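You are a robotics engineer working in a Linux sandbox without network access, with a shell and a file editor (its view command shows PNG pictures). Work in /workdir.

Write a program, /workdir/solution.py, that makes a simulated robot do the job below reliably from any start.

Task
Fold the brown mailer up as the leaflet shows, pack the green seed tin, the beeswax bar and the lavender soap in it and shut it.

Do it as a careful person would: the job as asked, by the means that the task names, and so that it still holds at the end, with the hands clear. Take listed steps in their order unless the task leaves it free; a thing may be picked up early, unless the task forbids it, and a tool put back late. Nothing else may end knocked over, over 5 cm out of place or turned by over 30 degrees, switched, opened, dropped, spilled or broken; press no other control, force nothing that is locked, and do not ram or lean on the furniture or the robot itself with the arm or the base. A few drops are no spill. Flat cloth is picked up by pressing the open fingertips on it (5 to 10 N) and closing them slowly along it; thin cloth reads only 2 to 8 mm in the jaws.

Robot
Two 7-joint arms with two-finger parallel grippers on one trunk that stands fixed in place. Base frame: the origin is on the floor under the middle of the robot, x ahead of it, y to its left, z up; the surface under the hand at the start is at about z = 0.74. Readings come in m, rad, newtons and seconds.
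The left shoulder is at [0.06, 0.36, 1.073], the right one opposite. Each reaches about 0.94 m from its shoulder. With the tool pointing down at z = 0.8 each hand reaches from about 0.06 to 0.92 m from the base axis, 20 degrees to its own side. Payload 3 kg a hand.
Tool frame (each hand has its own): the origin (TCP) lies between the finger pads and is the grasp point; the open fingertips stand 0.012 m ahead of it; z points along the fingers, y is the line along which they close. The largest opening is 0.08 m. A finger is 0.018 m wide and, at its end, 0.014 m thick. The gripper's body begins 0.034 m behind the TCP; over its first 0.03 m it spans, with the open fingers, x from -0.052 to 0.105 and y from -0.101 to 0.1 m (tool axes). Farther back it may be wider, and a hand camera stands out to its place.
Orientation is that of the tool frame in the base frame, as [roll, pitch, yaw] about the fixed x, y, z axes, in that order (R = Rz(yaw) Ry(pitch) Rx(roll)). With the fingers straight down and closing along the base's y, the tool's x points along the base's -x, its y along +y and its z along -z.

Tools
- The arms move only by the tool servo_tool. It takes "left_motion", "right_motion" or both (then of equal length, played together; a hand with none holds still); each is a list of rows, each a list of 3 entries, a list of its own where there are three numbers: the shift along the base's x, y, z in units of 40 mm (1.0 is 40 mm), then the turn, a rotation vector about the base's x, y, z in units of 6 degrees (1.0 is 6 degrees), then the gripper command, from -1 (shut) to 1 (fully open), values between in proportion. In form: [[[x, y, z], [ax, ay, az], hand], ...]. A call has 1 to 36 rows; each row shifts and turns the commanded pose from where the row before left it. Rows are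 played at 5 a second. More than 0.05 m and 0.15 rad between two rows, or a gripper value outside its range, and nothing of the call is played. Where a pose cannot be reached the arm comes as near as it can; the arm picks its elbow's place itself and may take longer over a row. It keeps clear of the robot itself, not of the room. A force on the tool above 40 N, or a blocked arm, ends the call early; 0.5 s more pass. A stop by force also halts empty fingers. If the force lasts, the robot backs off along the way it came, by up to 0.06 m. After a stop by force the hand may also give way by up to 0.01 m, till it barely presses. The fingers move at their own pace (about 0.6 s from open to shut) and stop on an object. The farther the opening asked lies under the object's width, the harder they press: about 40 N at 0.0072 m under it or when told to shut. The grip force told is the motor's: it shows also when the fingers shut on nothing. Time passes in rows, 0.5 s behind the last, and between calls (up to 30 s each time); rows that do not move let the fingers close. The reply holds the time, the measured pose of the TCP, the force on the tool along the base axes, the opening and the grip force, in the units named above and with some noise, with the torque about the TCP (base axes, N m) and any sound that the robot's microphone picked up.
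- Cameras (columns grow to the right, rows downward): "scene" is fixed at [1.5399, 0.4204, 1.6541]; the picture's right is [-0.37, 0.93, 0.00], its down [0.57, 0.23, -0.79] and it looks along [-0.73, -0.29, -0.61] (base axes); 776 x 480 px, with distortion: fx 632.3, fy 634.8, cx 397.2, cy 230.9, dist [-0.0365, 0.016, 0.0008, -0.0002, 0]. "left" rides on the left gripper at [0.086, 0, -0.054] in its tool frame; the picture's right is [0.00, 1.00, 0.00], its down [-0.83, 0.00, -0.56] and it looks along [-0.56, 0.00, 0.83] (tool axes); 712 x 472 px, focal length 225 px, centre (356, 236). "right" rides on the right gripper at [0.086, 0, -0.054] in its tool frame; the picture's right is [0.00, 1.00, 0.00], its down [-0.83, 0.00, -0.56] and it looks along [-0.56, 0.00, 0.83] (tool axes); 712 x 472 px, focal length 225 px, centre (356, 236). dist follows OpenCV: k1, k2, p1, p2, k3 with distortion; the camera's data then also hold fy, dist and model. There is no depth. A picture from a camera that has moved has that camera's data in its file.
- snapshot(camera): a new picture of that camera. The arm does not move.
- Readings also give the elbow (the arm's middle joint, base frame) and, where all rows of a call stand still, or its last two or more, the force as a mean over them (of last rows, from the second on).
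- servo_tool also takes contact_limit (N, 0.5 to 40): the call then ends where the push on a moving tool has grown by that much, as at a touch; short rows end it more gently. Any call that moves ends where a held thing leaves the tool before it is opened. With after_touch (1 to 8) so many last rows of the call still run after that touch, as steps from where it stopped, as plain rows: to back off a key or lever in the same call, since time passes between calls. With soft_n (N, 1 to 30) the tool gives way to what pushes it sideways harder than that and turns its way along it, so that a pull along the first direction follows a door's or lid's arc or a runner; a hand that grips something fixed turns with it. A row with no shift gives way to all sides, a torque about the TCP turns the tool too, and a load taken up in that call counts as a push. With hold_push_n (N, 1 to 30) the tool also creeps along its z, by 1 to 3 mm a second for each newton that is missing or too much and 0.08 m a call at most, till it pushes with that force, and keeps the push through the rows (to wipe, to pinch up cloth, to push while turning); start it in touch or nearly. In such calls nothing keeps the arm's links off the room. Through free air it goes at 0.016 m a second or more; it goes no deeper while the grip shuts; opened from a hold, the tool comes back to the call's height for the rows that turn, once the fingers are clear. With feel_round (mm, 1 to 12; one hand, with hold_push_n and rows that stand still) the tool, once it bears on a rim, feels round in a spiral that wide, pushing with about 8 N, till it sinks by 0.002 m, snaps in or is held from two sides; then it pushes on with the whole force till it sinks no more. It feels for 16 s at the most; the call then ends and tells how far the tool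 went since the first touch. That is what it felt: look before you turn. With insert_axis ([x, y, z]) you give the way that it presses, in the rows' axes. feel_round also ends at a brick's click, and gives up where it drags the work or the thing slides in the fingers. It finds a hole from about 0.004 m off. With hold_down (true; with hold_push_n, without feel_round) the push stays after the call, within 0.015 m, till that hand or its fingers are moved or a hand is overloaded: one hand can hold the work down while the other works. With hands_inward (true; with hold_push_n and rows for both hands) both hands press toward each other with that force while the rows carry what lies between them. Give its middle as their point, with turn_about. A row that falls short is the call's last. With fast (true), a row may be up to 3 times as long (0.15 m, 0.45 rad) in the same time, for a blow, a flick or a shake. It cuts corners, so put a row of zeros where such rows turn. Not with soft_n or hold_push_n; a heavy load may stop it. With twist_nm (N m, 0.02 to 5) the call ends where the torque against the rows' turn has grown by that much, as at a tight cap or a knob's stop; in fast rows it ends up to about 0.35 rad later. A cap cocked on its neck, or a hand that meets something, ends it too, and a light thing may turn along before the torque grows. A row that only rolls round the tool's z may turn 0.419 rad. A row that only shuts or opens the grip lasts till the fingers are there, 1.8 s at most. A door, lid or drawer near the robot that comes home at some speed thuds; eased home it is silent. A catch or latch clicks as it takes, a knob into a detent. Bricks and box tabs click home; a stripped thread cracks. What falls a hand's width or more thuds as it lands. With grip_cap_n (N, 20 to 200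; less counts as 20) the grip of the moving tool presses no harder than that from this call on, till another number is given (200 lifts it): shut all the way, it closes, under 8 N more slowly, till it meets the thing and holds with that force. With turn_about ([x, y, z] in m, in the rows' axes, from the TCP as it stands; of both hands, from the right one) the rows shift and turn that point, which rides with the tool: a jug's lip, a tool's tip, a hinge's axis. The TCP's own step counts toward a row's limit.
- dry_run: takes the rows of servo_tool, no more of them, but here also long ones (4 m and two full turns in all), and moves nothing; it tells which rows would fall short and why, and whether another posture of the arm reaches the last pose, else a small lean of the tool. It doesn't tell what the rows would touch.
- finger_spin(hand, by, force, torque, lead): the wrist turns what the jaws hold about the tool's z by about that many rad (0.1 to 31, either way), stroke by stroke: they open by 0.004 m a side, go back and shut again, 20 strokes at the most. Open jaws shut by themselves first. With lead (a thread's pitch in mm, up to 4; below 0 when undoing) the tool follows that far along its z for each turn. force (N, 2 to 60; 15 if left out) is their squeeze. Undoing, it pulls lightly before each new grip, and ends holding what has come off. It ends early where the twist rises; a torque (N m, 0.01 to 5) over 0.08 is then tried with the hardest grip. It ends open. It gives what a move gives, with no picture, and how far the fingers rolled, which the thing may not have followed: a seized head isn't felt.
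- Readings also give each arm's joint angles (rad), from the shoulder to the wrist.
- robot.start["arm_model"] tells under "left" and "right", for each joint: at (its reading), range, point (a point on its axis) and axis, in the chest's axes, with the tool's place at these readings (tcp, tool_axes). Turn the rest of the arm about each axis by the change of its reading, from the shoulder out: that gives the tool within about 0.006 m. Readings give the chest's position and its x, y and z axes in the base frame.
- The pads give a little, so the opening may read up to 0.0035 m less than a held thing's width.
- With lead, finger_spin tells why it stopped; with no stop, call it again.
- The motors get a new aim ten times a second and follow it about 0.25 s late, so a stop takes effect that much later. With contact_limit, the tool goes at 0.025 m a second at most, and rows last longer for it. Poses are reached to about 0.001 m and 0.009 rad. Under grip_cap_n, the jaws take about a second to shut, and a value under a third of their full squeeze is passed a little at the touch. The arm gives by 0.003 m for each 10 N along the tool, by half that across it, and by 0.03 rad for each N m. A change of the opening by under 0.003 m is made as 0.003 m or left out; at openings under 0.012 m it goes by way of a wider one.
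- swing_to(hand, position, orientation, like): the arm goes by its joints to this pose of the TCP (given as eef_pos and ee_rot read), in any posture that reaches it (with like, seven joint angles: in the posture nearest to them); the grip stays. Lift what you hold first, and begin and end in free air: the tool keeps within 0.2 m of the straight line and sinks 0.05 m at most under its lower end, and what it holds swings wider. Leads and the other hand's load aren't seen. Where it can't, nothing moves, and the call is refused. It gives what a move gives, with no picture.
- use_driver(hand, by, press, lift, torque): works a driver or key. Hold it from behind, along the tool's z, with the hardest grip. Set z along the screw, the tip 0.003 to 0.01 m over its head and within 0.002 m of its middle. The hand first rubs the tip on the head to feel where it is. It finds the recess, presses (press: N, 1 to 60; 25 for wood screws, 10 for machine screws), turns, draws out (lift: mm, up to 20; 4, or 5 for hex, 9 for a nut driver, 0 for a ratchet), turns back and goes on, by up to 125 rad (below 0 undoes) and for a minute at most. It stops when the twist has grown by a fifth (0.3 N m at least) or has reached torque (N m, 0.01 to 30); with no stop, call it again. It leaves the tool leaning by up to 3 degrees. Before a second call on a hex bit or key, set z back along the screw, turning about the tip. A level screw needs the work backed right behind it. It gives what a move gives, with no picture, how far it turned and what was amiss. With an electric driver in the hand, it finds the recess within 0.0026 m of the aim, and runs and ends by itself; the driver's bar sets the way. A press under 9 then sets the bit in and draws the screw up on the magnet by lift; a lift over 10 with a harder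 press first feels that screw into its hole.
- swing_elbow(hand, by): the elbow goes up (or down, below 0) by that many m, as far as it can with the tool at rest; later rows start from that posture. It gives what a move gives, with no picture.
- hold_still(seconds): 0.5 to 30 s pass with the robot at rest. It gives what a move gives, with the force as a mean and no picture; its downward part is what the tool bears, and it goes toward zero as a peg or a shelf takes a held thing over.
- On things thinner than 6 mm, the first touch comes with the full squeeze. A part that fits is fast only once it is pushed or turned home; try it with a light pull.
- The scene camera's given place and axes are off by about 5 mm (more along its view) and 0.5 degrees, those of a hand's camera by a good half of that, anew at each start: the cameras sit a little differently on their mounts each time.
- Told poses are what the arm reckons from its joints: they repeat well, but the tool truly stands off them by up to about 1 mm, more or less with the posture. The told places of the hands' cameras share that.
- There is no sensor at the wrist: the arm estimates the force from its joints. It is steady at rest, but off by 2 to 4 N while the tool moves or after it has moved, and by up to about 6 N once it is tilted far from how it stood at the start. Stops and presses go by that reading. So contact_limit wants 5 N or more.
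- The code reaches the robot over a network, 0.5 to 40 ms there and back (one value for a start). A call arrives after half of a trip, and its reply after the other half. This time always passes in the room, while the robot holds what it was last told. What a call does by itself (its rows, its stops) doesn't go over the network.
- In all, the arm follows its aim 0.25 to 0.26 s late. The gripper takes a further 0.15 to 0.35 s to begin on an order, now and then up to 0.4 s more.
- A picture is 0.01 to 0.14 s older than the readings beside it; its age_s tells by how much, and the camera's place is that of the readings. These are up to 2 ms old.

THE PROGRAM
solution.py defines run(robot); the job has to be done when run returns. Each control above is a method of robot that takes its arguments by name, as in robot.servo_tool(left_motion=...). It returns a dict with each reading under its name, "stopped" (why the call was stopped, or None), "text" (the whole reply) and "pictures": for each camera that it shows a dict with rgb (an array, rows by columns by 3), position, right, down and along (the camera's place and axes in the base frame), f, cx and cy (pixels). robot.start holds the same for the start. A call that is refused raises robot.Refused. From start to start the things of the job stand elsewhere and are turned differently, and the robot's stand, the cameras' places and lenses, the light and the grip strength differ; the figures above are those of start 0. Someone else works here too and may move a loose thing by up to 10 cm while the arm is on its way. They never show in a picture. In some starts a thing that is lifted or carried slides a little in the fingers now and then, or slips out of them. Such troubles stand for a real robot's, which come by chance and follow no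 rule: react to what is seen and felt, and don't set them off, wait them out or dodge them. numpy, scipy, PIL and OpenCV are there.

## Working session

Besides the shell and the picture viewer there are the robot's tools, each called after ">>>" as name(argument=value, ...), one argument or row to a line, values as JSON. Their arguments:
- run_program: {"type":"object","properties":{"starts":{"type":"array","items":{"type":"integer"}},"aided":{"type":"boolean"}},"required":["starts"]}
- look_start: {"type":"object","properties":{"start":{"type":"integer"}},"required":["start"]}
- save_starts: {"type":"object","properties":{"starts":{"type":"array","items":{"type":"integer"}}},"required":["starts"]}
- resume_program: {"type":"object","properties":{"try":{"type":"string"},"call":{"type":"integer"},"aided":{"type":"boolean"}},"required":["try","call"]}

Start 0 reads:
clock: 0.0
left_eef_pos: [0.5089, 0.1328, 0.996]
left_ee_rot: [3.141, 0.002, -3.141]
left_wrist_force: [0.0, 0.0, 0.0]
left_torque: [0.0, 0.0, 0.0]
left_finger_gap: 0.0799
left_grip_force: 0.1
left_joint angles: [0.363, -0.038, 0.105, 2.321, 0.005, 0.857, 0.464]
left_elbow: [0.1218, 0.3269, 1.3921]
right_eef_pos: [0.5174, -0.2531, 1.0299]
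right_ee_rot: [-3.141, 0.0, 3.142]
right_wrist_force: [0.0, 0.0, 0.0]
right_torque: [0.0, 0.0, 0.0]
right_finger_gap: 0.0799
right_grip_force: 0.1
right_joint angles: [0.115, -0.183, 0.112, 2.389, 0.024, 0.934, 0.211]
right_elbow: [0.0822, -0.348, 1.3991]
chest position: [0.0001, 0.0001, 1.0732]
chest axes: [[1.0, -0.0002, 0.0], [0.0002, 1.0, 0.0], [0.0, 0.0, 1.0]]
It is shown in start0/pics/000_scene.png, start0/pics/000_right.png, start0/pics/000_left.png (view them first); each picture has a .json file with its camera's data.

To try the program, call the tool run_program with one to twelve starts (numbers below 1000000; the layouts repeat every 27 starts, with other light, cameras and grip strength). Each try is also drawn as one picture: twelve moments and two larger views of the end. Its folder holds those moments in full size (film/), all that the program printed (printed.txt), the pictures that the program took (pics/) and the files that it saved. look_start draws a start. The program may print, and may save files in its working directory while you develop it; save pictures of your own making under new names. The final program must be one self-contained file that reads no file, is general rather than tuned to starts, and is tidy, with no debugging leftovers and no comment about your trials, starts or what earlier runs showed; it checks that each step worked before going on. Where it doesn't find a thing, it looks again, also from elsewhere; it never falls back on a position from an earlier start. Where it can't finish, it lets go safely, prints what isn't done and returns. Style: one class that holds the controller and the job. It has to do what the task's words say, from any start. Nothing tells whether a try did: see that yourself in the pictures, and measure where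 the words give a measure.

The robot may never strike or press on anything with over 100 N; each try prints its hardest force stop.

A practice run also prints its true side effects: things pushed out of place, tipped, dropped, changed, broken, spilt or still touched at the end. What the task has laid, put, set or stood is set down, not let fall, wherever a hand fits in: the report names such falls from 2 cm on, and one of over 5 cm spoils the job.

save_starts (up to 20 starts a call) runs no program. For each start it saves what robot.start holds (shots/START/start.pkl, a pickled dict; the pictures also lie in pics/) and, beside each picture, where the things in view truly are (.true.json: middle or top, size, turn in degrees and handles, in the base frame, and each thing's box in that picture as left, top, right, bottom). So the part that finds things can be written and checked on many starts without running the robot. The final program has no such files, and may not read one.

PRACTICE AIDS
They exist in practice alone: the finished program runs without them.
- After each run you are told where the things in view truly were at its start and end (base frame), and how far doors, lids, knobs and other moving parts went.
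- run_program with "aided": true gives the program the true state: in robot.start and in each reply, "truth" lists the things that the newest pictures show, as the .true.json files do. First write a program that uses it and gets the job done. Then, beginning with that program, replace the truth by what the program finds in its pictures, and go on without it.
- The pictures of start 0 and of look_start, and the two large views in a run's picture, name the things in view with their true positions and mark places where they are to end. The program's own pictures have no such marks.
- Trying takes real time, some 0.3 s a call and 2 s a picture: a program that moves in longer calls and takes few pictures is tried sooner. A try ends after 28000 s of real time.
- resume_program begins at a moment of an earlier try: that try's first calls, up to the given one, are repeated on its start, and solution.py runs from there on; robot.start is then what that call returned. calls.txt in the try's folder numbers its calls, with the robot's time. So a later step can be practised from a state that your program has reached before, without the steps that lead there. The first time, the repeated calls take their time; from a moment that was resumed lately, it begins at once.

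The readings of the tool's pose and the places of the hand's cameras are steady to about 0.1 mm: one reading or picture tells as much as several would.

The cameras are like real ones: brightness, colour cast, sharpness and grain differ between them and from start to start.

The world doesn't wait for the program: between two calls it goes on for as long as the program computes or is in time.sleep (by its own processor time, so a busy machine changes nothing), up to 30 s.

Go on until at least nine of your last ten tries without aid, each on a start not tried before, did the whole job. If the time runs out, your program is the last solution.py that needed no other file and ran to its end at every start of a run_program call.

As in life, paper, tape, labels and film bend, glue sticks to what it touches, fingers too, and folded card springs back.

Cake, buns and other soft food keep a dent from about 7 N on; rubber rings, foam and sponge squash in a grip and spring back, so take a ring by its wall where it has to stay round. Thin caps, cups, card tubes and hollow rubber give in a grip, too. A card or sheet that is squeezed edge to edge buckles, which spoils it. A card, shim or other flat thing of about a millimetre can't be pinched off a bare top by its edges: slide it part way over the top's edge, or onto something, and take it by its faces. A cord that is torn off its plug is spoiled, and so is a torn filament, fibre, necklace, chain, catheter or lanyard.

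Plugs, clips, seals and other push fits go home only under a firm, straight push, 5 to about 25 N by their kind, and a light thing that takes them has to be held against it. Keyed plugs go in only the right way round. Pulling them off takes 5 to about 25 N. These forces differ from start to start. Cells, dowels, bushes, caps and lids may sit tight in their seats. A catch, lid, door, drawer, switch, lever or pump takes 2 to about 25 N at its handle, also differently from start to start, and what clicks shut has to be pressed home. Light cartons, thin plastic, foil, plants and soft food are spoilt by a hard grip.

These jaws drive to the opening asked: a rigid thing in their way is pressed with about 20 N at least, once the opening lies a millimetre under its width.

```bash
cd /workdir; ls -laR . | head -50; cat start0/pics/*.json; nproc; free -g; python3 -V
```

```text
.:
total 16
drwxr-xr-x  4 agent agent 4096 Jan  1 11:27 .
drwxr-xr-x 22 root  root  4096 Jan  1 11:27 ..
drwxr-xr-x  2 agent agent 4096 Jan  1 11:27 pics
drwxr-xr-x  3 agent agent 4096 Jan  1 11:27 start0

./pics:
total 8
drwxr-xr-x 2 agent agent 4096 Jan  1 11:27 .
drwxr-xr-x 4 agent agent 4096 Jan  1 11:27 ..

./start0:
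total 12
drwxr-xr-x 3 agent agent 4096 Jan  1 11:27 .
drwxr-xr-x 4 agent agent 4096 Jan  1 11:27 ..
drwxr-xr-x 2 agent agent 4096 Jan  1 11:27 pics

./start0/pics:
total 1752
drwxr-xr-x 2 agent agent   4096 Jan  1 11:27 .
drwxr-xr-x 3 agent agent   4096 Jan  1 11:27 ..
-rw-r--r-- 1 agent agent    195 Jan  1  1970 000_left.json
-rw-r--r-- 1 agent agent 619645 Jan  1  1970 000_left.png
-rw-r--r-- 1 agent agent    190 Jan  1  1970 000_right.json
-rw-r--r-- 1 agent agent 584487 Jan  1  1970 000_right.png
-rw-r--r-- 1 agent agent    274 Jan  1  1970 000_scene.json
-rw-r--r-- 1 agent agent 562810 Jan  1  1970 000_scene.png
{"position": [0.4226, 0.1325, 1.0495], "right": [-0.0004, 1.0, 0.001], "down": [0.8256, -0.0002, 0.5643], "along": [0.5643, 0.0012, -0.8256], "f": 225.2, "cx": 356.0, "cy": 236.0, "age_s": 0.041}{"position": [0.4309, -0.2526, 1.0838], "right": [-0.0004, 1.0, 0.0007], "down": [0.826, 0.0, 0.5636], "along": [0.5636, 0.0008, -0.826], "f": 225.2, "cx": 356.0, "cy": 236.0, "age_s": 0.04}{"position": [1.5399, 0.4204, 1.6541], "right": [-0.3677, 0.93, 0.0], "down": [0.5711, 0.2258, -0.7892], "along": [-0.7339, -0.2902, -0.6142], "f": 632.3, "cx": 397.2, "cy": 230.9, "fy": 634.8, "dist": [-0.0365, 0.016, 0.0008, -0.0002, 0], "model": "radial", "age_s": 0.045}2
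               total        used        free      shared  buff/cache   available
Mem:               3           0           3           0           0           3
Swap:              0           0           0
Python 3.13.15
```

View /workdir/start0/pics/000_scene.png

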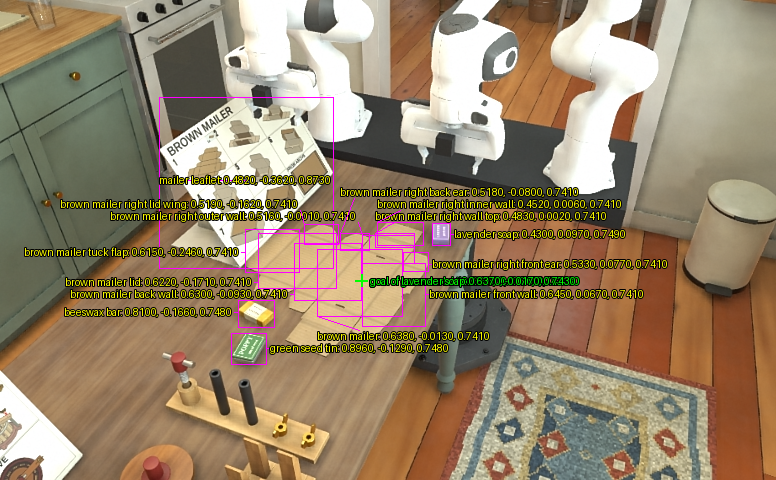

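View /workdir/start0/pics/000_right.png

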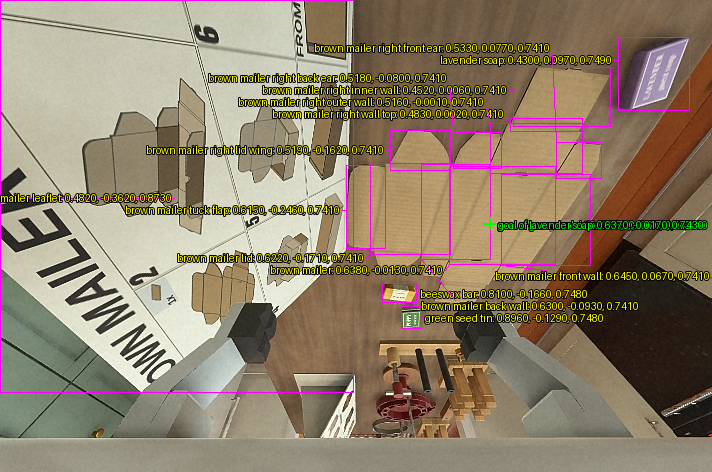

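View /workdir/start0/pics/000_left.png

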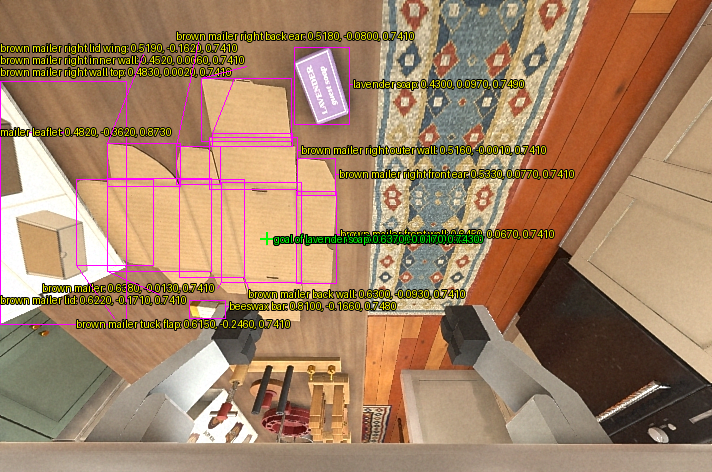

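>>> save_starts(
  starts=[0,1,2,3,4,5,6,7,8,9,10,11,12,13],
)

```text
shots/0: start.pkl, pics/000_scene.true.json, pics/000_right.true.json, pics/000_left.true.json
shots/1: start.pkl, pics/000_scene.true.json, pics/000_right.true.json, pics/000_left.true.json
shots/2: start.pkl, pics/000_scene.true.json, pics/000_right.true.json, pics/000_left.true.json
shots/3: start.pkl, pics/000_scene.true.json, pics/000_right.true.json, pics/000_left.true.json
shots/4: start.pkl, pics/000_scene.true.json, pics/000_right.true.json, pics/000_left.true.json
shots/5: start.pkl, pics/000_scene.true.json, pics/000_right.true.json, pics/000_left.true.json
shots/6: start.pkl, pics/000_scene.true.json, pics/000_right.true.json, pics/000_left.true.json
shots/7: start.pkl, pics/000_scene.true.json, pics/000_right.true.json, pics/000_left.true.json
shots/8: start.pkl, pics/000_scene.true.json, pics/000_right.true.json, pics/000_left.true.json
shots/9: start.pkl, pics/000_scene.true.json, pics/000_right.true.json, pics/000_left.true.json
shots/10: start.pkl, pics/000_scene.true.json, pics/000_right.true.json, pics/000_left.true.json
shots/11: start.pkl, pics/000_scene.true.json, pics/000_right.true.json, pics/000_left.true.json
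shots/12: start.pkl, pics/000_scene.true.json, pics/000_right.true.json, pics/000_left.true.json
shots/13: start.pkl, pics/000_scene.true.json, pics/000_right.true.json, pics/000_left.true.json
```

```bash
cd /workdir; ls shots/0/pics; cat shots/0/pics/000_scene.true.json; python3 -c "
import pickle
s=pickle.load(open('shots/0/start.pkl','rb'))
for k,v in s.items():
    if k=='pictures':
        for c,p in v.items(): print(c,{a:(b if a!='rgb' else b.shape) for a,b in p.items()})
    else: print(k,v)
"
```

```text
000_left.json
000_left.png
000_left.true.json
000_right.json
000_right.png
000_right.true.json
000_scene.json
000_scene.png
000_scene.true.json
{"time_s": 0.0, "things": [{"name": "brown mailer", "centre": [0.638, -0.013, 0.741], "size": [0.186, 0.103, 0.003], "yaw": 174.0, "tilt": 0, "foot_top_z": [0.74, 0.743], "box": [317, 249, 402, 316]}, {"name": "green seed tin", "centre": [0.896, -0.129, 0.748], "size": [0.061, 0.043, 0.017], "yaw": -173.0, "tilt": 0, "foot_top_z": [0.74, 0.757], "box": [231, 333, 266, 364]}, {"name": "brown mailer inside", "top": [0.637, -0.017, 0.743], "size": [0.142, 0.076], "yaw": 174.0}, {"name": "beeswax bar", "centre": [0.81, -0.166, 0.748], "size": [0.066, 0.034, 0.017], "yaw": -101.0, "tilt": 0, "foot_top_z": [0.74, 0.757], "box": [238, 300, 274, 327]}, {"name": "lavender soap", "centre": [0.43, 0.097, 0.749], "size": [0.062, 0.04, 0.018], "yaw": -162.0, "tilt": 0, "foot_top_z": [0.74, 0.758], "box": [432, 223, 450, 245]}, {"name": "mailer leaflet", "centre": [0.482, -0.362, 0.873], "size": [0.42, 0.193, 0.265], "yaw": 177.0, "tilt": 0, "foot_top_z": [0.74, 1.005], "box": [159, 97, 333, 268]}, {"name": "brown mailer right front ear", "centre": [0.533, 0.077, 0.741], "handles": [[0.516, 0.075, 0.741]], "moves": "turns", "axis":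 [0.1, 1.0, 0.0], "pivot": [0.556, 0.077, 0.741], "now": -0.0, "shut_open": [90.0, 0.0], "box": [403, 252, 428, 271]}, {"name": "brown mailer right wall top", "centre": [0.483, 0.002, 0.741], "moves": "turns", "axis": [0.1, 1.0, 0.0], "pivot": [0.487, 0.002, 0.741], "now": -0.0, "shut_open": [90.0, 0.0], "box": [375, 233, 414, 247]}, {"name": "brown mailer right outer wall", "centre": [0.516, -0.001, 0.741], "moves": "turns", "axis": [0.1, 1.0, 0.0], "pivot": [0.545, -0.004, 0.741], "now": -0.0, "shut_open": [90.0, 0.0], "box": [362, 235, 414, 263]}, {"name": "brown mailer right inner wall", "centre": [0.452, 0.006, 0.741], "handles": [[0.431, 0.008, 0.741]], "moves": "turns", "axis": [0.1, 1.0, 0.0], "pivot": [0.48, 0.003, 0.741], "now": -0.0, "shut_open": [90.0, 0.0], "box": [377, 222, 423, 245]}, {"name": "brown mailer front wall", "centre": [0.645, 0.067, 0.741], "moves": "turns", "axis": [1.0, -0.1, 0.0], "pivot": [0.643, 0.039, 0.741], "now": 0.0, "shut_open": [90.0, 0.0], "box": [362, 263, 425, 326]}, {"name": "brown mailer right lid wing", "centre": [0.519, -0.162, 0.741], "handles": [[0.498, -0.17, 0.741]], "moves": "turns", "axis": [0.1, 1.0, 0.0], "pivot": [0.54, -0.162, 0.741], "now": 0.0, "shut_open": [90.0, 0.0], "box": [304, 224, 338, 244]}, {"name": "brown mailer tuck flap", "centre": [0.615, -0.246, 0.741], "handles": [[0.613, -0.264, 0.741]], "moves": "turns", "axis": [-1.0, 0.1, 0.0], "pivot": [0.617, -0.221, 0.741], "now": -0.0, "shut_open": [90.0, 0.0], "box": [245, 229, 299, 272]}, {"name": "brown mailer lid", "centre": [0.622, -0.171, 0.741], "moves": "turns", "axis": [-1.0, 0.1, 0.0], "pivot": [0.627, -0.122, 0.741], "now": -0.0, "shut_open": [90.0, 0.0], "box": [258, 233, 336, 288]}, {"name": "brown mailer right back ear", "centre": [0.518, -0.08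, 0.741], "handles": [[0.501, -0.075, 0.741]], "moves": "turns", "axis": [0.1, 1.0, 0.0], "pivot": [0.54, -0.085, 0.741], "now": 0.0, "shut_open": [90.0, 0.0], "box": [340, 233, 369, 250]}, {"name": "brown mailer back wall", "centre": [0.63, -0.093, 0.741], "moves": "turns", "axis": [-1.0, 0.1, 0.0], "pivot": [0.632, -0.064, 0.741], "now": -0.0, "shut_open": [90.0, 0.0], "box": [294, 243, 361, 300]}]}stopped None
text clock: 0.0
left_eef_pos: [0.5089, 0.1328, 0.996]
left_ee_rot: [3.141, 0.002, -3.141]
left_wrist_force: [0.0, 0.0, 0.0]
left_torque: [0.0, 0.0, 0.0]
left_finger_gap: 0.0799
left_grip_force: 0.1
left_joint angles: [0.363, -0.038, 0.105, 2.321, 0.005, 0.857, 0.464]
left_elbow: [0.1218, 0.3269, 1.3921]
right_eef_pos: [0.5174, -0.2531, 1.0299]
right_ee_rot: [-3.141, 0.0, 3.142]
right_wrist_force: [0.0, 0.0, 0.0]
right_torque: [0.0, 0.0, 0.0]
right_finger_gap: 0.0799
right_grip_force: 0.1
right_joint angles: [0.115, -0.183, 0.112, 2.389, 0.024, 0.934, 0.211]
right_elbow: [0.0822, -0.348, 1.3991]
chest position: [0.0001, 0.0001, 1.0732]
chest axes: [[1.0, -0.0002, 0.0], [0.0002, 1.0, 0.0], [0.0, 0.0, 1.0]]
clock 0.0
left_eef_pos [0.5089, 0.1328, 0.996]
left_ee_rot [3.141, 0.002, -3.141]
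left_wrist_force [0.0, 0.0, 0.0]
left_torque [0.0, 0.0, 0.0]
left_finger_gap 0.0799
left_grip_force 0.1
left_joint angles [0.363, -0.038, 0.105, 2.321, 0.005, 0.857, 0.464]
left_elbow [0.1218, 0.3269, 1.3921]
right_eef_pos [0.5174, -0.2531, 1.0299]
right_ee_rot [-3.141, 0.0, 3.142]
right_wrist_force [0.0, 0.0, 0.0]
right_torque [0.0, 0.0, 0.0]
right_finger_gap 0.0799
right_grip_force 0.1
right_joint angles [0.115, -0.183, 0.112, 2.389, 0.024, 0.934, 0.211]
right_elbow [0.0822, -0.348, 1.3991]
chest position [0.0001, 0.0001, 1.0732]
chest axes [[1.0, -0.0002, 0.0], [0.0002, 1.0, 0.0], [0.0, 0.0, 1.0]]
scene {'position': array([1.5399, 0.4204, 1.6541]), 'right': array([-0.3677,  0.93  ,  0.    ]), 'down': array([ 0.5711,  0.2258, -0.7892]), 'along': array([-0.7339, -0.2902, -0.6142]), 'f': 632.3, 'cx': 397.2, 'cy': 230.9, 'fy': 634.8, 'dist': array([-0.0365,  0.016 ,  0.0008, -0.0002,  0.    ]), 'model': 'radial', 'age_s': 0.045, 'rgb': (480, 776, 3)}
right {'position': array([ 0.4309, -0.2526,  1.0838]), 'right': array([-4.e-04,  1.e+00,  7.e-04]), 'down': array([0.826 , 0.    , 0.5636]), 'along': array([ 5.636e-01,  8.000e-04, -8.260e-01]), 'f': 225.2, 'cx': 356.0, 'cy': 236.0, 'age_s': 0.04, 'rgb': (472, 712, 3)}
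left {'position': array([0.4226, 0.1325, 1.0495]), 'right': array([-4.e-04,  1.e+00,  1.e-03]), 'down': array([ 8.256e-01, -2.000e-04,  5.643e-01]), 'along': array([ 0.5643,  0.0012, -0.8256]), 'f': 225.2, 'cx': 356.0, 'cy': 236.0, 'age_s': 0.041, 'rgb': (472, 712, 3)}
arm_model {'left': {'at': [0.36355, -0.0377, 0.10489, 2.32146, 0.00454, 0.85643, 0.46513], 'range': [[-2.86234, 2.86234], [-1.72788, 1.72788], [-2.86234, 2.86234], [0.10472, 3.03687], [-2.86234, 2.86234], [-0.57596, 3.12414], [-3.64774, 2.07694]], 'point': [[0.06, 0.36, 0.0], [0.06, 0.36, 0.0], [0.0489, 0.3642, 0.3158], [0.1224, 0.327, 0.3189], [0.4301, 0.1722, 0.13], [0.4301, 0.1722, 0.13], [0.5088, 0.1327, 0.0231]], 'axis': [[0.0, 0.0, -1.0], [0.3556, 0.9346, 0.0], [0.0352, -0.0134, -0.9993], [0.4514, 0.8923, 0.0039], [-0.676, 0.3391, 0.6542], [0.4488, 0.8937, 0.0005], [-0.0013, 0.0001, 1.0]], 'slides': [False, False, False, False, False, False, False], 'tcp': [0.509, 0.1327, -0.0769], 'tool_axes': [[-1.0, 0.0003, -0.0013], [0.0003, 1.0, -0.0001], [0.0013, -0.0001, -1.0]]}, 'right': {'at': [0.11502, -0.18291, 0.11222, 2.38883, 0.02496, 0.9341, 0.21084], 'range': [[-2.86234, 2.86234], [-1.72788, 1.72788], [-2.86234, 2.86234], [0.10472, 3.03687], [-2.86234, 2.86234], [-0.57596, 3.12414], [-3.64774, 2.07694]], 'point': [[0.06, -0.36, 0.0], [0.06, -0.36, 0.0], [0.0029, -0.3666, 0.3107], [0.0819, -0.3482, 0.3256], [0.4315, -0.2714, 0.1638], [0.4315, -0.2714, 0.1638], [0.5176, -0.253, 0.0569]], 'axis': [[0.0, 0.0, 1.0], [-0.1148, 0.9934, 0.0], [-0.1806, -0.0209, 0.9833], [-0.2235, 0.9745, -0.0204], [0.7866, 0.168, -0.5942], [-0.2091, 0.9779, -0.0002], [0.0005, -0.0001, -1.0]], 'slides': [False, False, False, False, False, False, False], 'tcp': [0.5176, -0.253, -0.0431], 'tool_axes': [[-1.0, 0.0003, -0.0005], [0.0003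, 1.0, -0.0001], [0.0005, -0.0001, -1.0]]}}
```

```bash
cd /workdir; python3 -c "
from PIL import Image
W,H=776,480
for n,rng in enumerate([range(0,6),range(6,12)]):
    im=Image.new('RGB',(W*2,H*3))
    for i,s in enumerate(rng):
        im.paste(Image.open(f'shots/{s}/pics/000_scene.png'),((i%2)*W,(i//2)*H))
    im.save(f'pics/m{n}.png')
"
```

```text
(no output)
```

View /workdir/pics/m0.png

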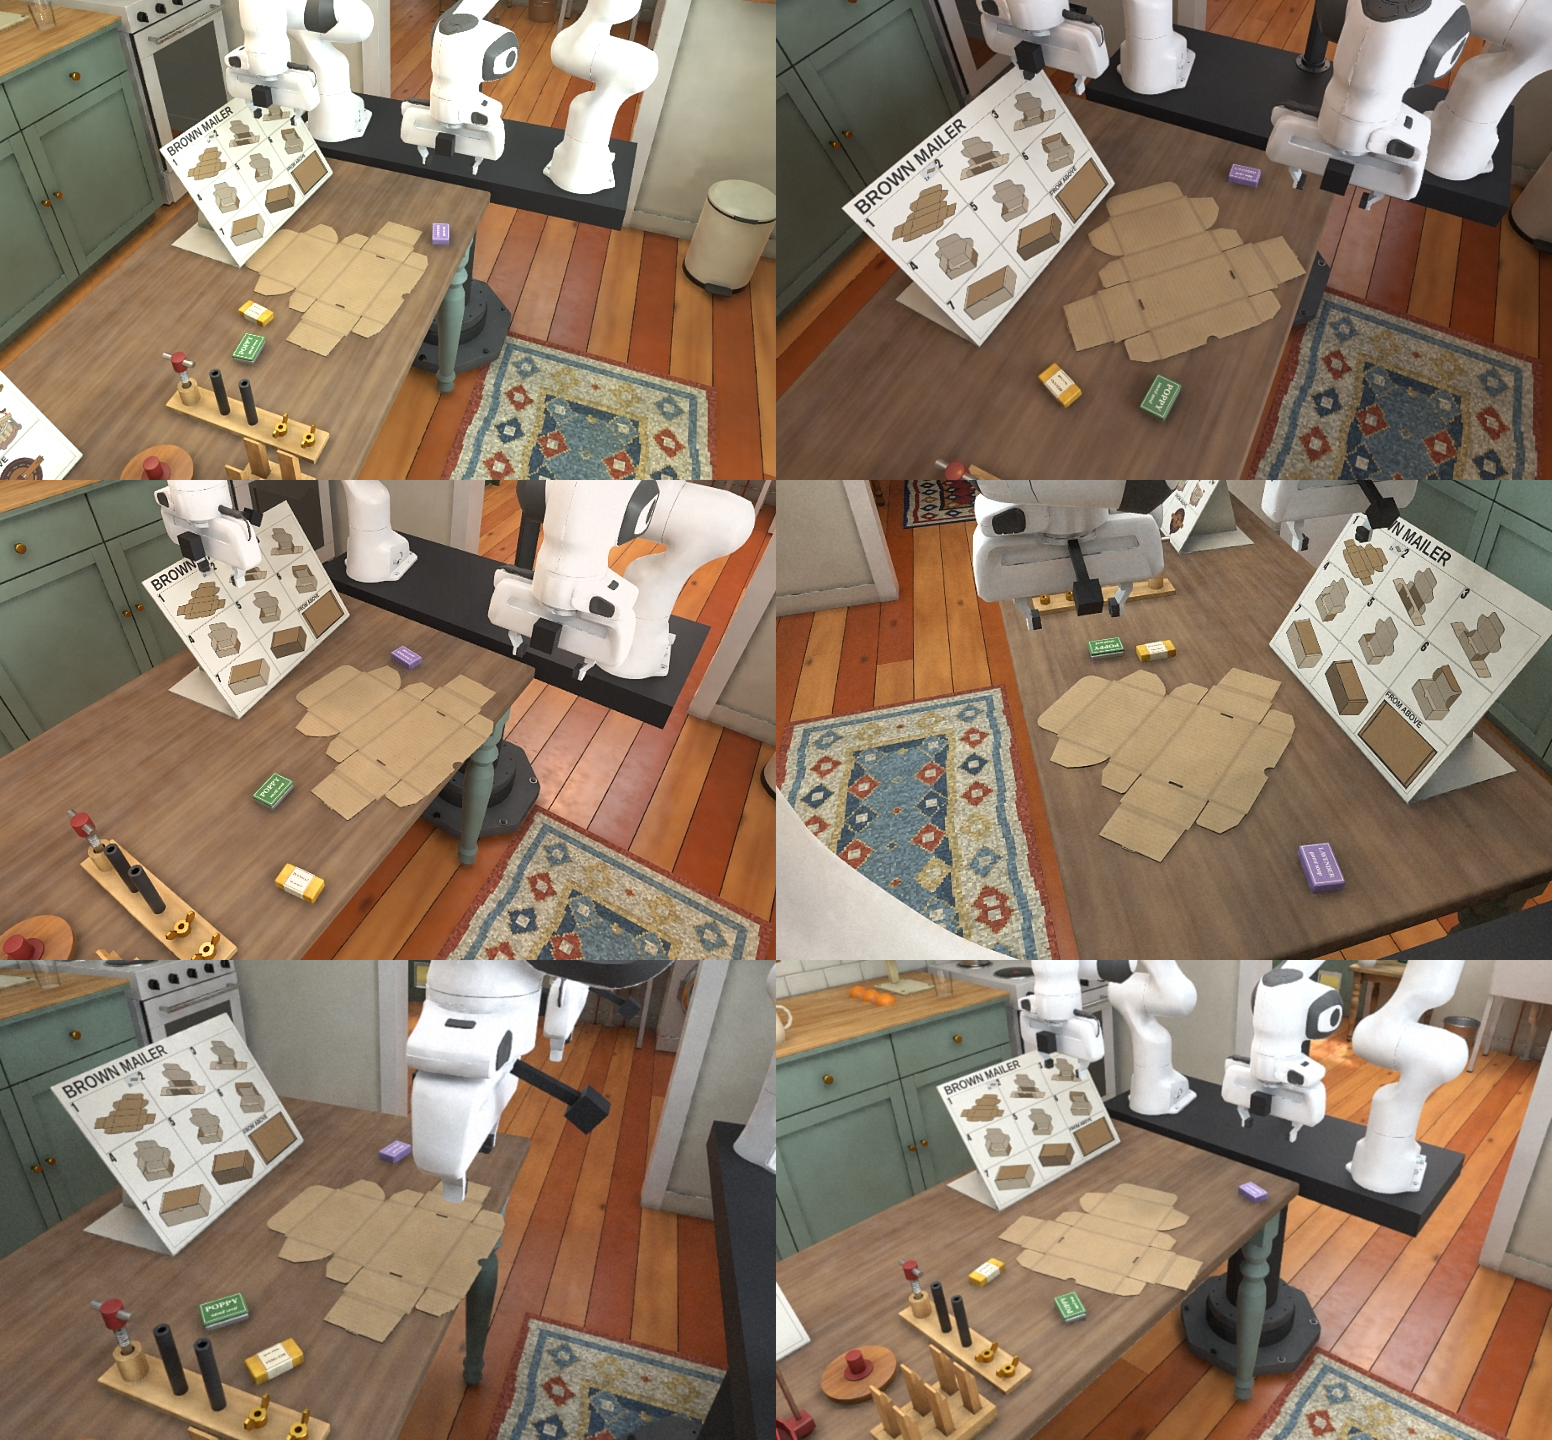

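View /workdir/pics/m1.png

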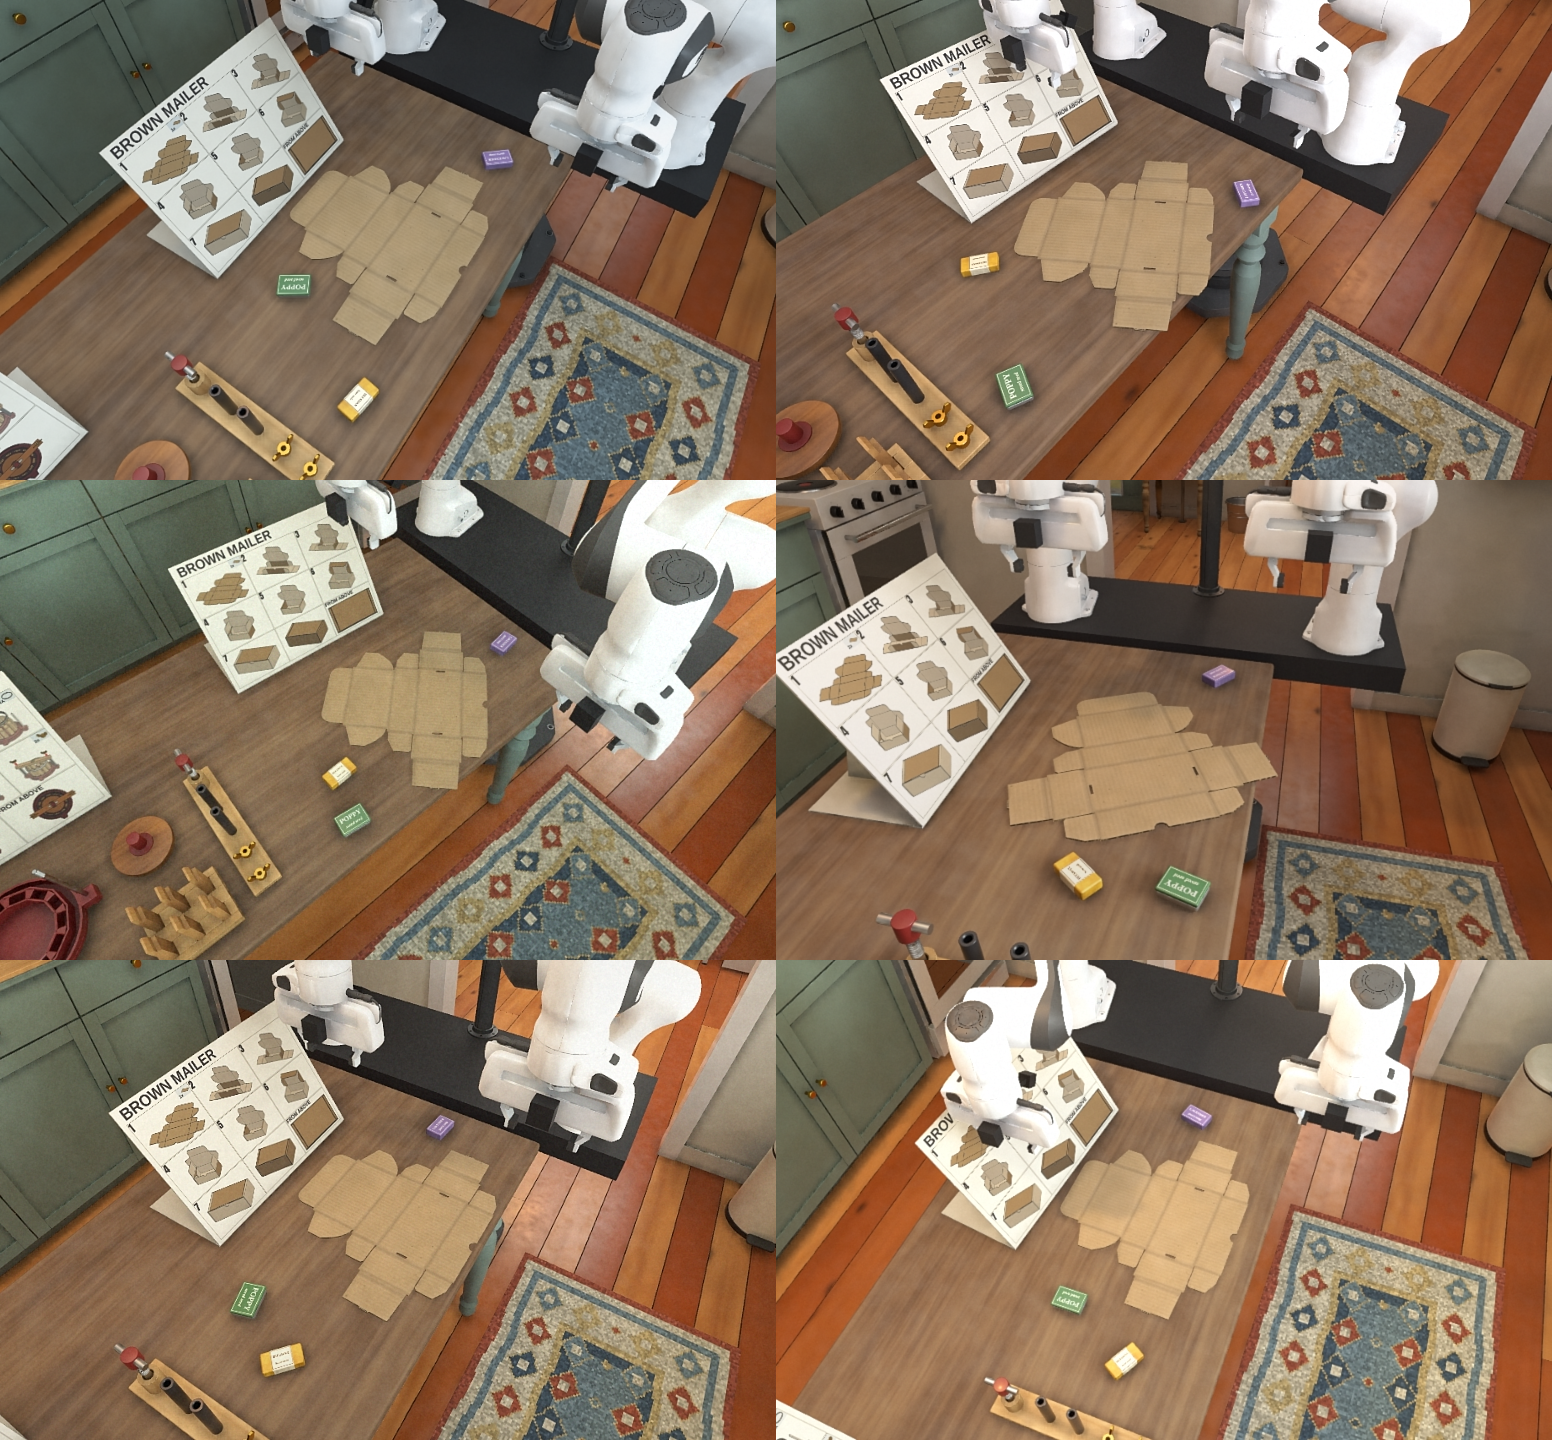

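```bash
cd /workdir; cat > tab.py <<'E'
import json,pickle,sys,glob,os
for s in sorted(int(os.path.basename(d)) for d in glob.glob('shots/*')):
    T={}
    for c in ['scene','left','right']:
        for t in json.load(open(f'shots/{s}/pics/000_{c}.true.json'))['things']: T[t['name']]=t
    st=pickle.load(open(f'shots/{s}/start.pkl','rb'))
    o=f'{s:2d} '
    for n in ['brown mailer','green seed tin','beeswax bar','lavender soap','mailer leaflet']:
        t=T.get(n)
        o+=(f"{n[:5]} {t['centre'][0]:.3f},{t['centre'][1]:.3f} y{t['yaw']:.0f} {[int(v*1000) for v in t['size']]} | " if t else f'{n} none | ')
    print(o, T['brown mailer']['foot_top_z'], [n for n in T if not n.startswith('brown') and n not in ['green seed tin','beeswax bar','lavender soap','mailer leaflet']])
E
python3 tab.py
python3 -c "
from PIL import Image
im=Image.open('shots/1/pics/000_scene.png').crop((50,50,350,360)).resize((1200,1240),Image.LANCZOS);im.save('pics/l.png')"
```

```text
 0 brown 0.638,-0.013 y174 [186, 103, 3] | green 0.896,-0.129 y-173 [61, 43, 17] | beesw 0.810,-0.166 y-101 [66, 34, 17] | laven 0.430,0.097 y-162 [62, 40, 18] | maile 0.482,-0.362 y177 [420, 193, 265] |  [0.74, 0.743] []
 1 brown 0.607,-0.030 y135 [186, 103, 3] | green 0.809,0.010 y-3 [61, 43, 17] | beesw 0.854,-0.142 y-111 [66, 34, 17] | laven 0.304,-0.028 y96 [62, 40, 18] | maile 0.632,-0.379 y176 [420, 193, 265] |  [0.74, 0.743] []
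 2 brown 0.541,0.109 y174 [186, 103, 3] | green 0.789,-0.007 y-174 [61, 43, 17] | beesw 0.888,0.147 y100 [66, 34, 17] | laven 0.350,-0.038 y-101 [62, 40, 18] | maile 0.503,-0.322 y-172 [420, 193, 265] |  [0.74, 0.743] []
 3 brown 0.541,-0.034 y-46 [186, 103, 3] | green 0.839,0.044 y88 [61, 43, 17] | beesw 0.805,-0.041 y-89 [66, 34, 17] | laven 0.287,-0.095 y170 [62, 40, 18] | maile 0.562,-0.351 y-178 [420, 193, 265] |  [0.74, 0.743] []
 4 brown 0.632,0.202 y-95 [186, 103, 3] | green 0.825,0.456 y-132 [61, 43, 17] | beesw 0.713,0.502 y57 [66, 34, 17] | laven 0.784,-0.059 y-104 [62, 40, 18] | mailer leaflet none |  [0.74, 0.743] ['brass wing nut', 'oak stave']
 5 brown 0.700,0.003 y104 [186, 103, 3] | green 0.863,0.087 y-116 [61, 43, 17] | beesw 0.889,-0.113 y-174 [66, 34, 17] | laven 0.322,0.147 y72 [62, 40, 18] | maile 0.519,-0.369 y-179 [420, 193, 265] |  [0.74, 0.743] []
 6 brown 0.602,0.033 y-178 [186, 103, 3] | green 0.805,-0.104 y-56 [61, 43, 17] | beesw 0.908,0.118 y-7 [66, 34, 17] | laven 0.316,0.066 y-48 [62, 40, 18] | maile 0.665,-0.342 y-178 [420, 193, 265] |  [0.74, 0.743] []
 7 brown 0.551,0.177 y-148 [186, 103, 3] | green 0.932,0.212 y-115 [61, 43, 17] | beesw 0.810,-0.023 y-38 [66, 34, 17] | laven 0.354,0.256 y-130 [62, 40, 18] | maile 0.539,-0.217 y179 [420, 193, 265] |  [0.74, 0.743] []
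 8 brown 0.523,0.143 y-135 [186, 103, 3] | green 0.846,0.244 y173 [61, 43, 17] | beesw 0.805,0.146 y-177 [66, 34, 17] | laven 0.285,0.121 y9 [62, 40, 18] | maile 0.650,-0.260 y178 [420, 193, 265] |  [0.74, 0.743] []
 9 brown 0.645,0.033 y118 [186, 103, 3] | green 0.846,0.139 y-104 [61, 43, 17] | beesw 0.857,-0.001 y-124 [66, 34, 17] | laven 0.301,0.101 y-35 [62, 40, 18] | maile 0.616,-0.362 y-177 [420, 193, 265] |  [0.74, 0.743] []
10 brown 0.545,0.191 y180 [186, 103, 3] | green 0.851,0.013 y18 [61, 43, 17] | beesw 0.904,0.130 y138 [66, 34, 17] | laven 0.284,0.092 y176 [62, 40, 18] | maile 0.582,-0.213 y-179 [420, 193, 265] |  [0.74, 0.743] []
11 brown 0.576,0.144 y179 [186, 103, 3] | green 0.823,-0.004 y-89 [61, 43, 17] | beesw 0.896,0.141 y151 [66, 34, 17] | laven 0.303,0.074 y75 [62, 40, 18] | maile 0.539,-0.228 y173 [420, 193, 265] |  [0.74, 0.743] []
12 brown 0.650,0.282 y-72 [186, 103, 3] | green 0.644,0.582 y119 [61, 43, 17] | beesw 0.755,0.548 y91 [66, 34, 17] | laven 0.618,-0.024 y4 [62, 40, 18] | mailer leaflet none |  [0.74, 0.743] []
13 brown 0.588,0.027 y-146 [186, 103, 3] | green 0.818,0.054 y-135 [61, 43, 17] | beesw 0.870,-0.088 y-5 [66, 34, 17] | laven 0.343,0.036 y-20 [62, 40, 18] | maile 0.641,-0.344 y-175 [420, 193, 265] |  [0.74, 0.743] []
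```

View /workdir/pics/l.png

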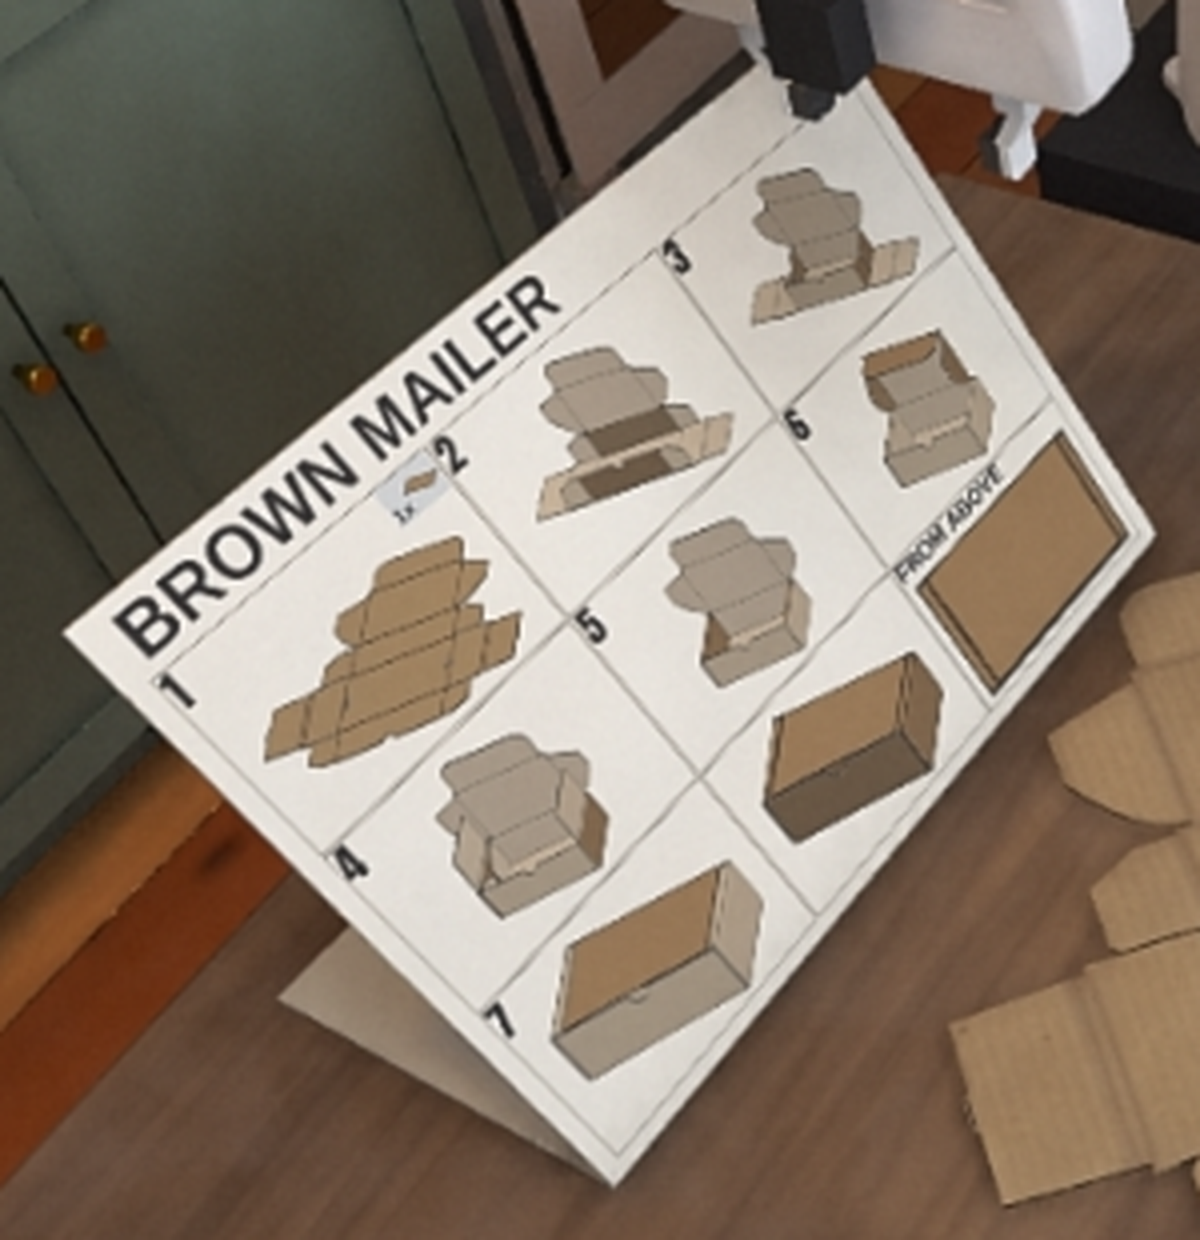

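>>> save_starts(
  starts=[14,15,16,17,18,19,20,21,22,23,24,25,26],
)

```text
shots/14: start.pkl, pics/000_scene.true.json, pics/000_right.true.json, pics/000_left.true.json
shots/15: start.pkl, pics/000_scene.true.json, pics/000_right.true.json, pics/000_left.true.json
shots/16: start.pkl, pics/000_scene.true.json, pics/000_right.true.json, pics/000_left.true.json
shots/17: start.pkl, pics/000_scene.true.json, pics/000_right.true.json, pics/000_left.true.json
shots/18: start.pkl, pics/000_scene.true.json, pics/000_right.true.json, pics/000_left.true.json
shots/19: start.pkl, pics/000_scene.true.json, pics/000_right.true.json, pics/000_left.true.json
shots/20: start.pkl, pics/000_scene.true.json, pics/000_right.true.json, pics/000_left.true.json
shots/21: start.pkl, pics/000_scene.true.json, pics/000_right.true.json, pics/000_left.true.json
shots/22: start.pkl, pics/000_scene.true.json, pics/000_right.true.json, pics/000_left.true.json
shots/23: start.pkl, pics/000_scene.true.json, pics/000_right.true.json, pics/000_left.true.json
shots/24: start.pkl, pics/000_scene.true.json, pics/000_right.true.json, pics/000_left.true.json
shots/25: start.pkl, pics/000_scene.true.json, pics/000_right.true.json, pics/000_left.true.json
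shots/26: start.pkl, pics/000_scene.true.json, pics/000_right.true.json, pics/000_left.true.json
```

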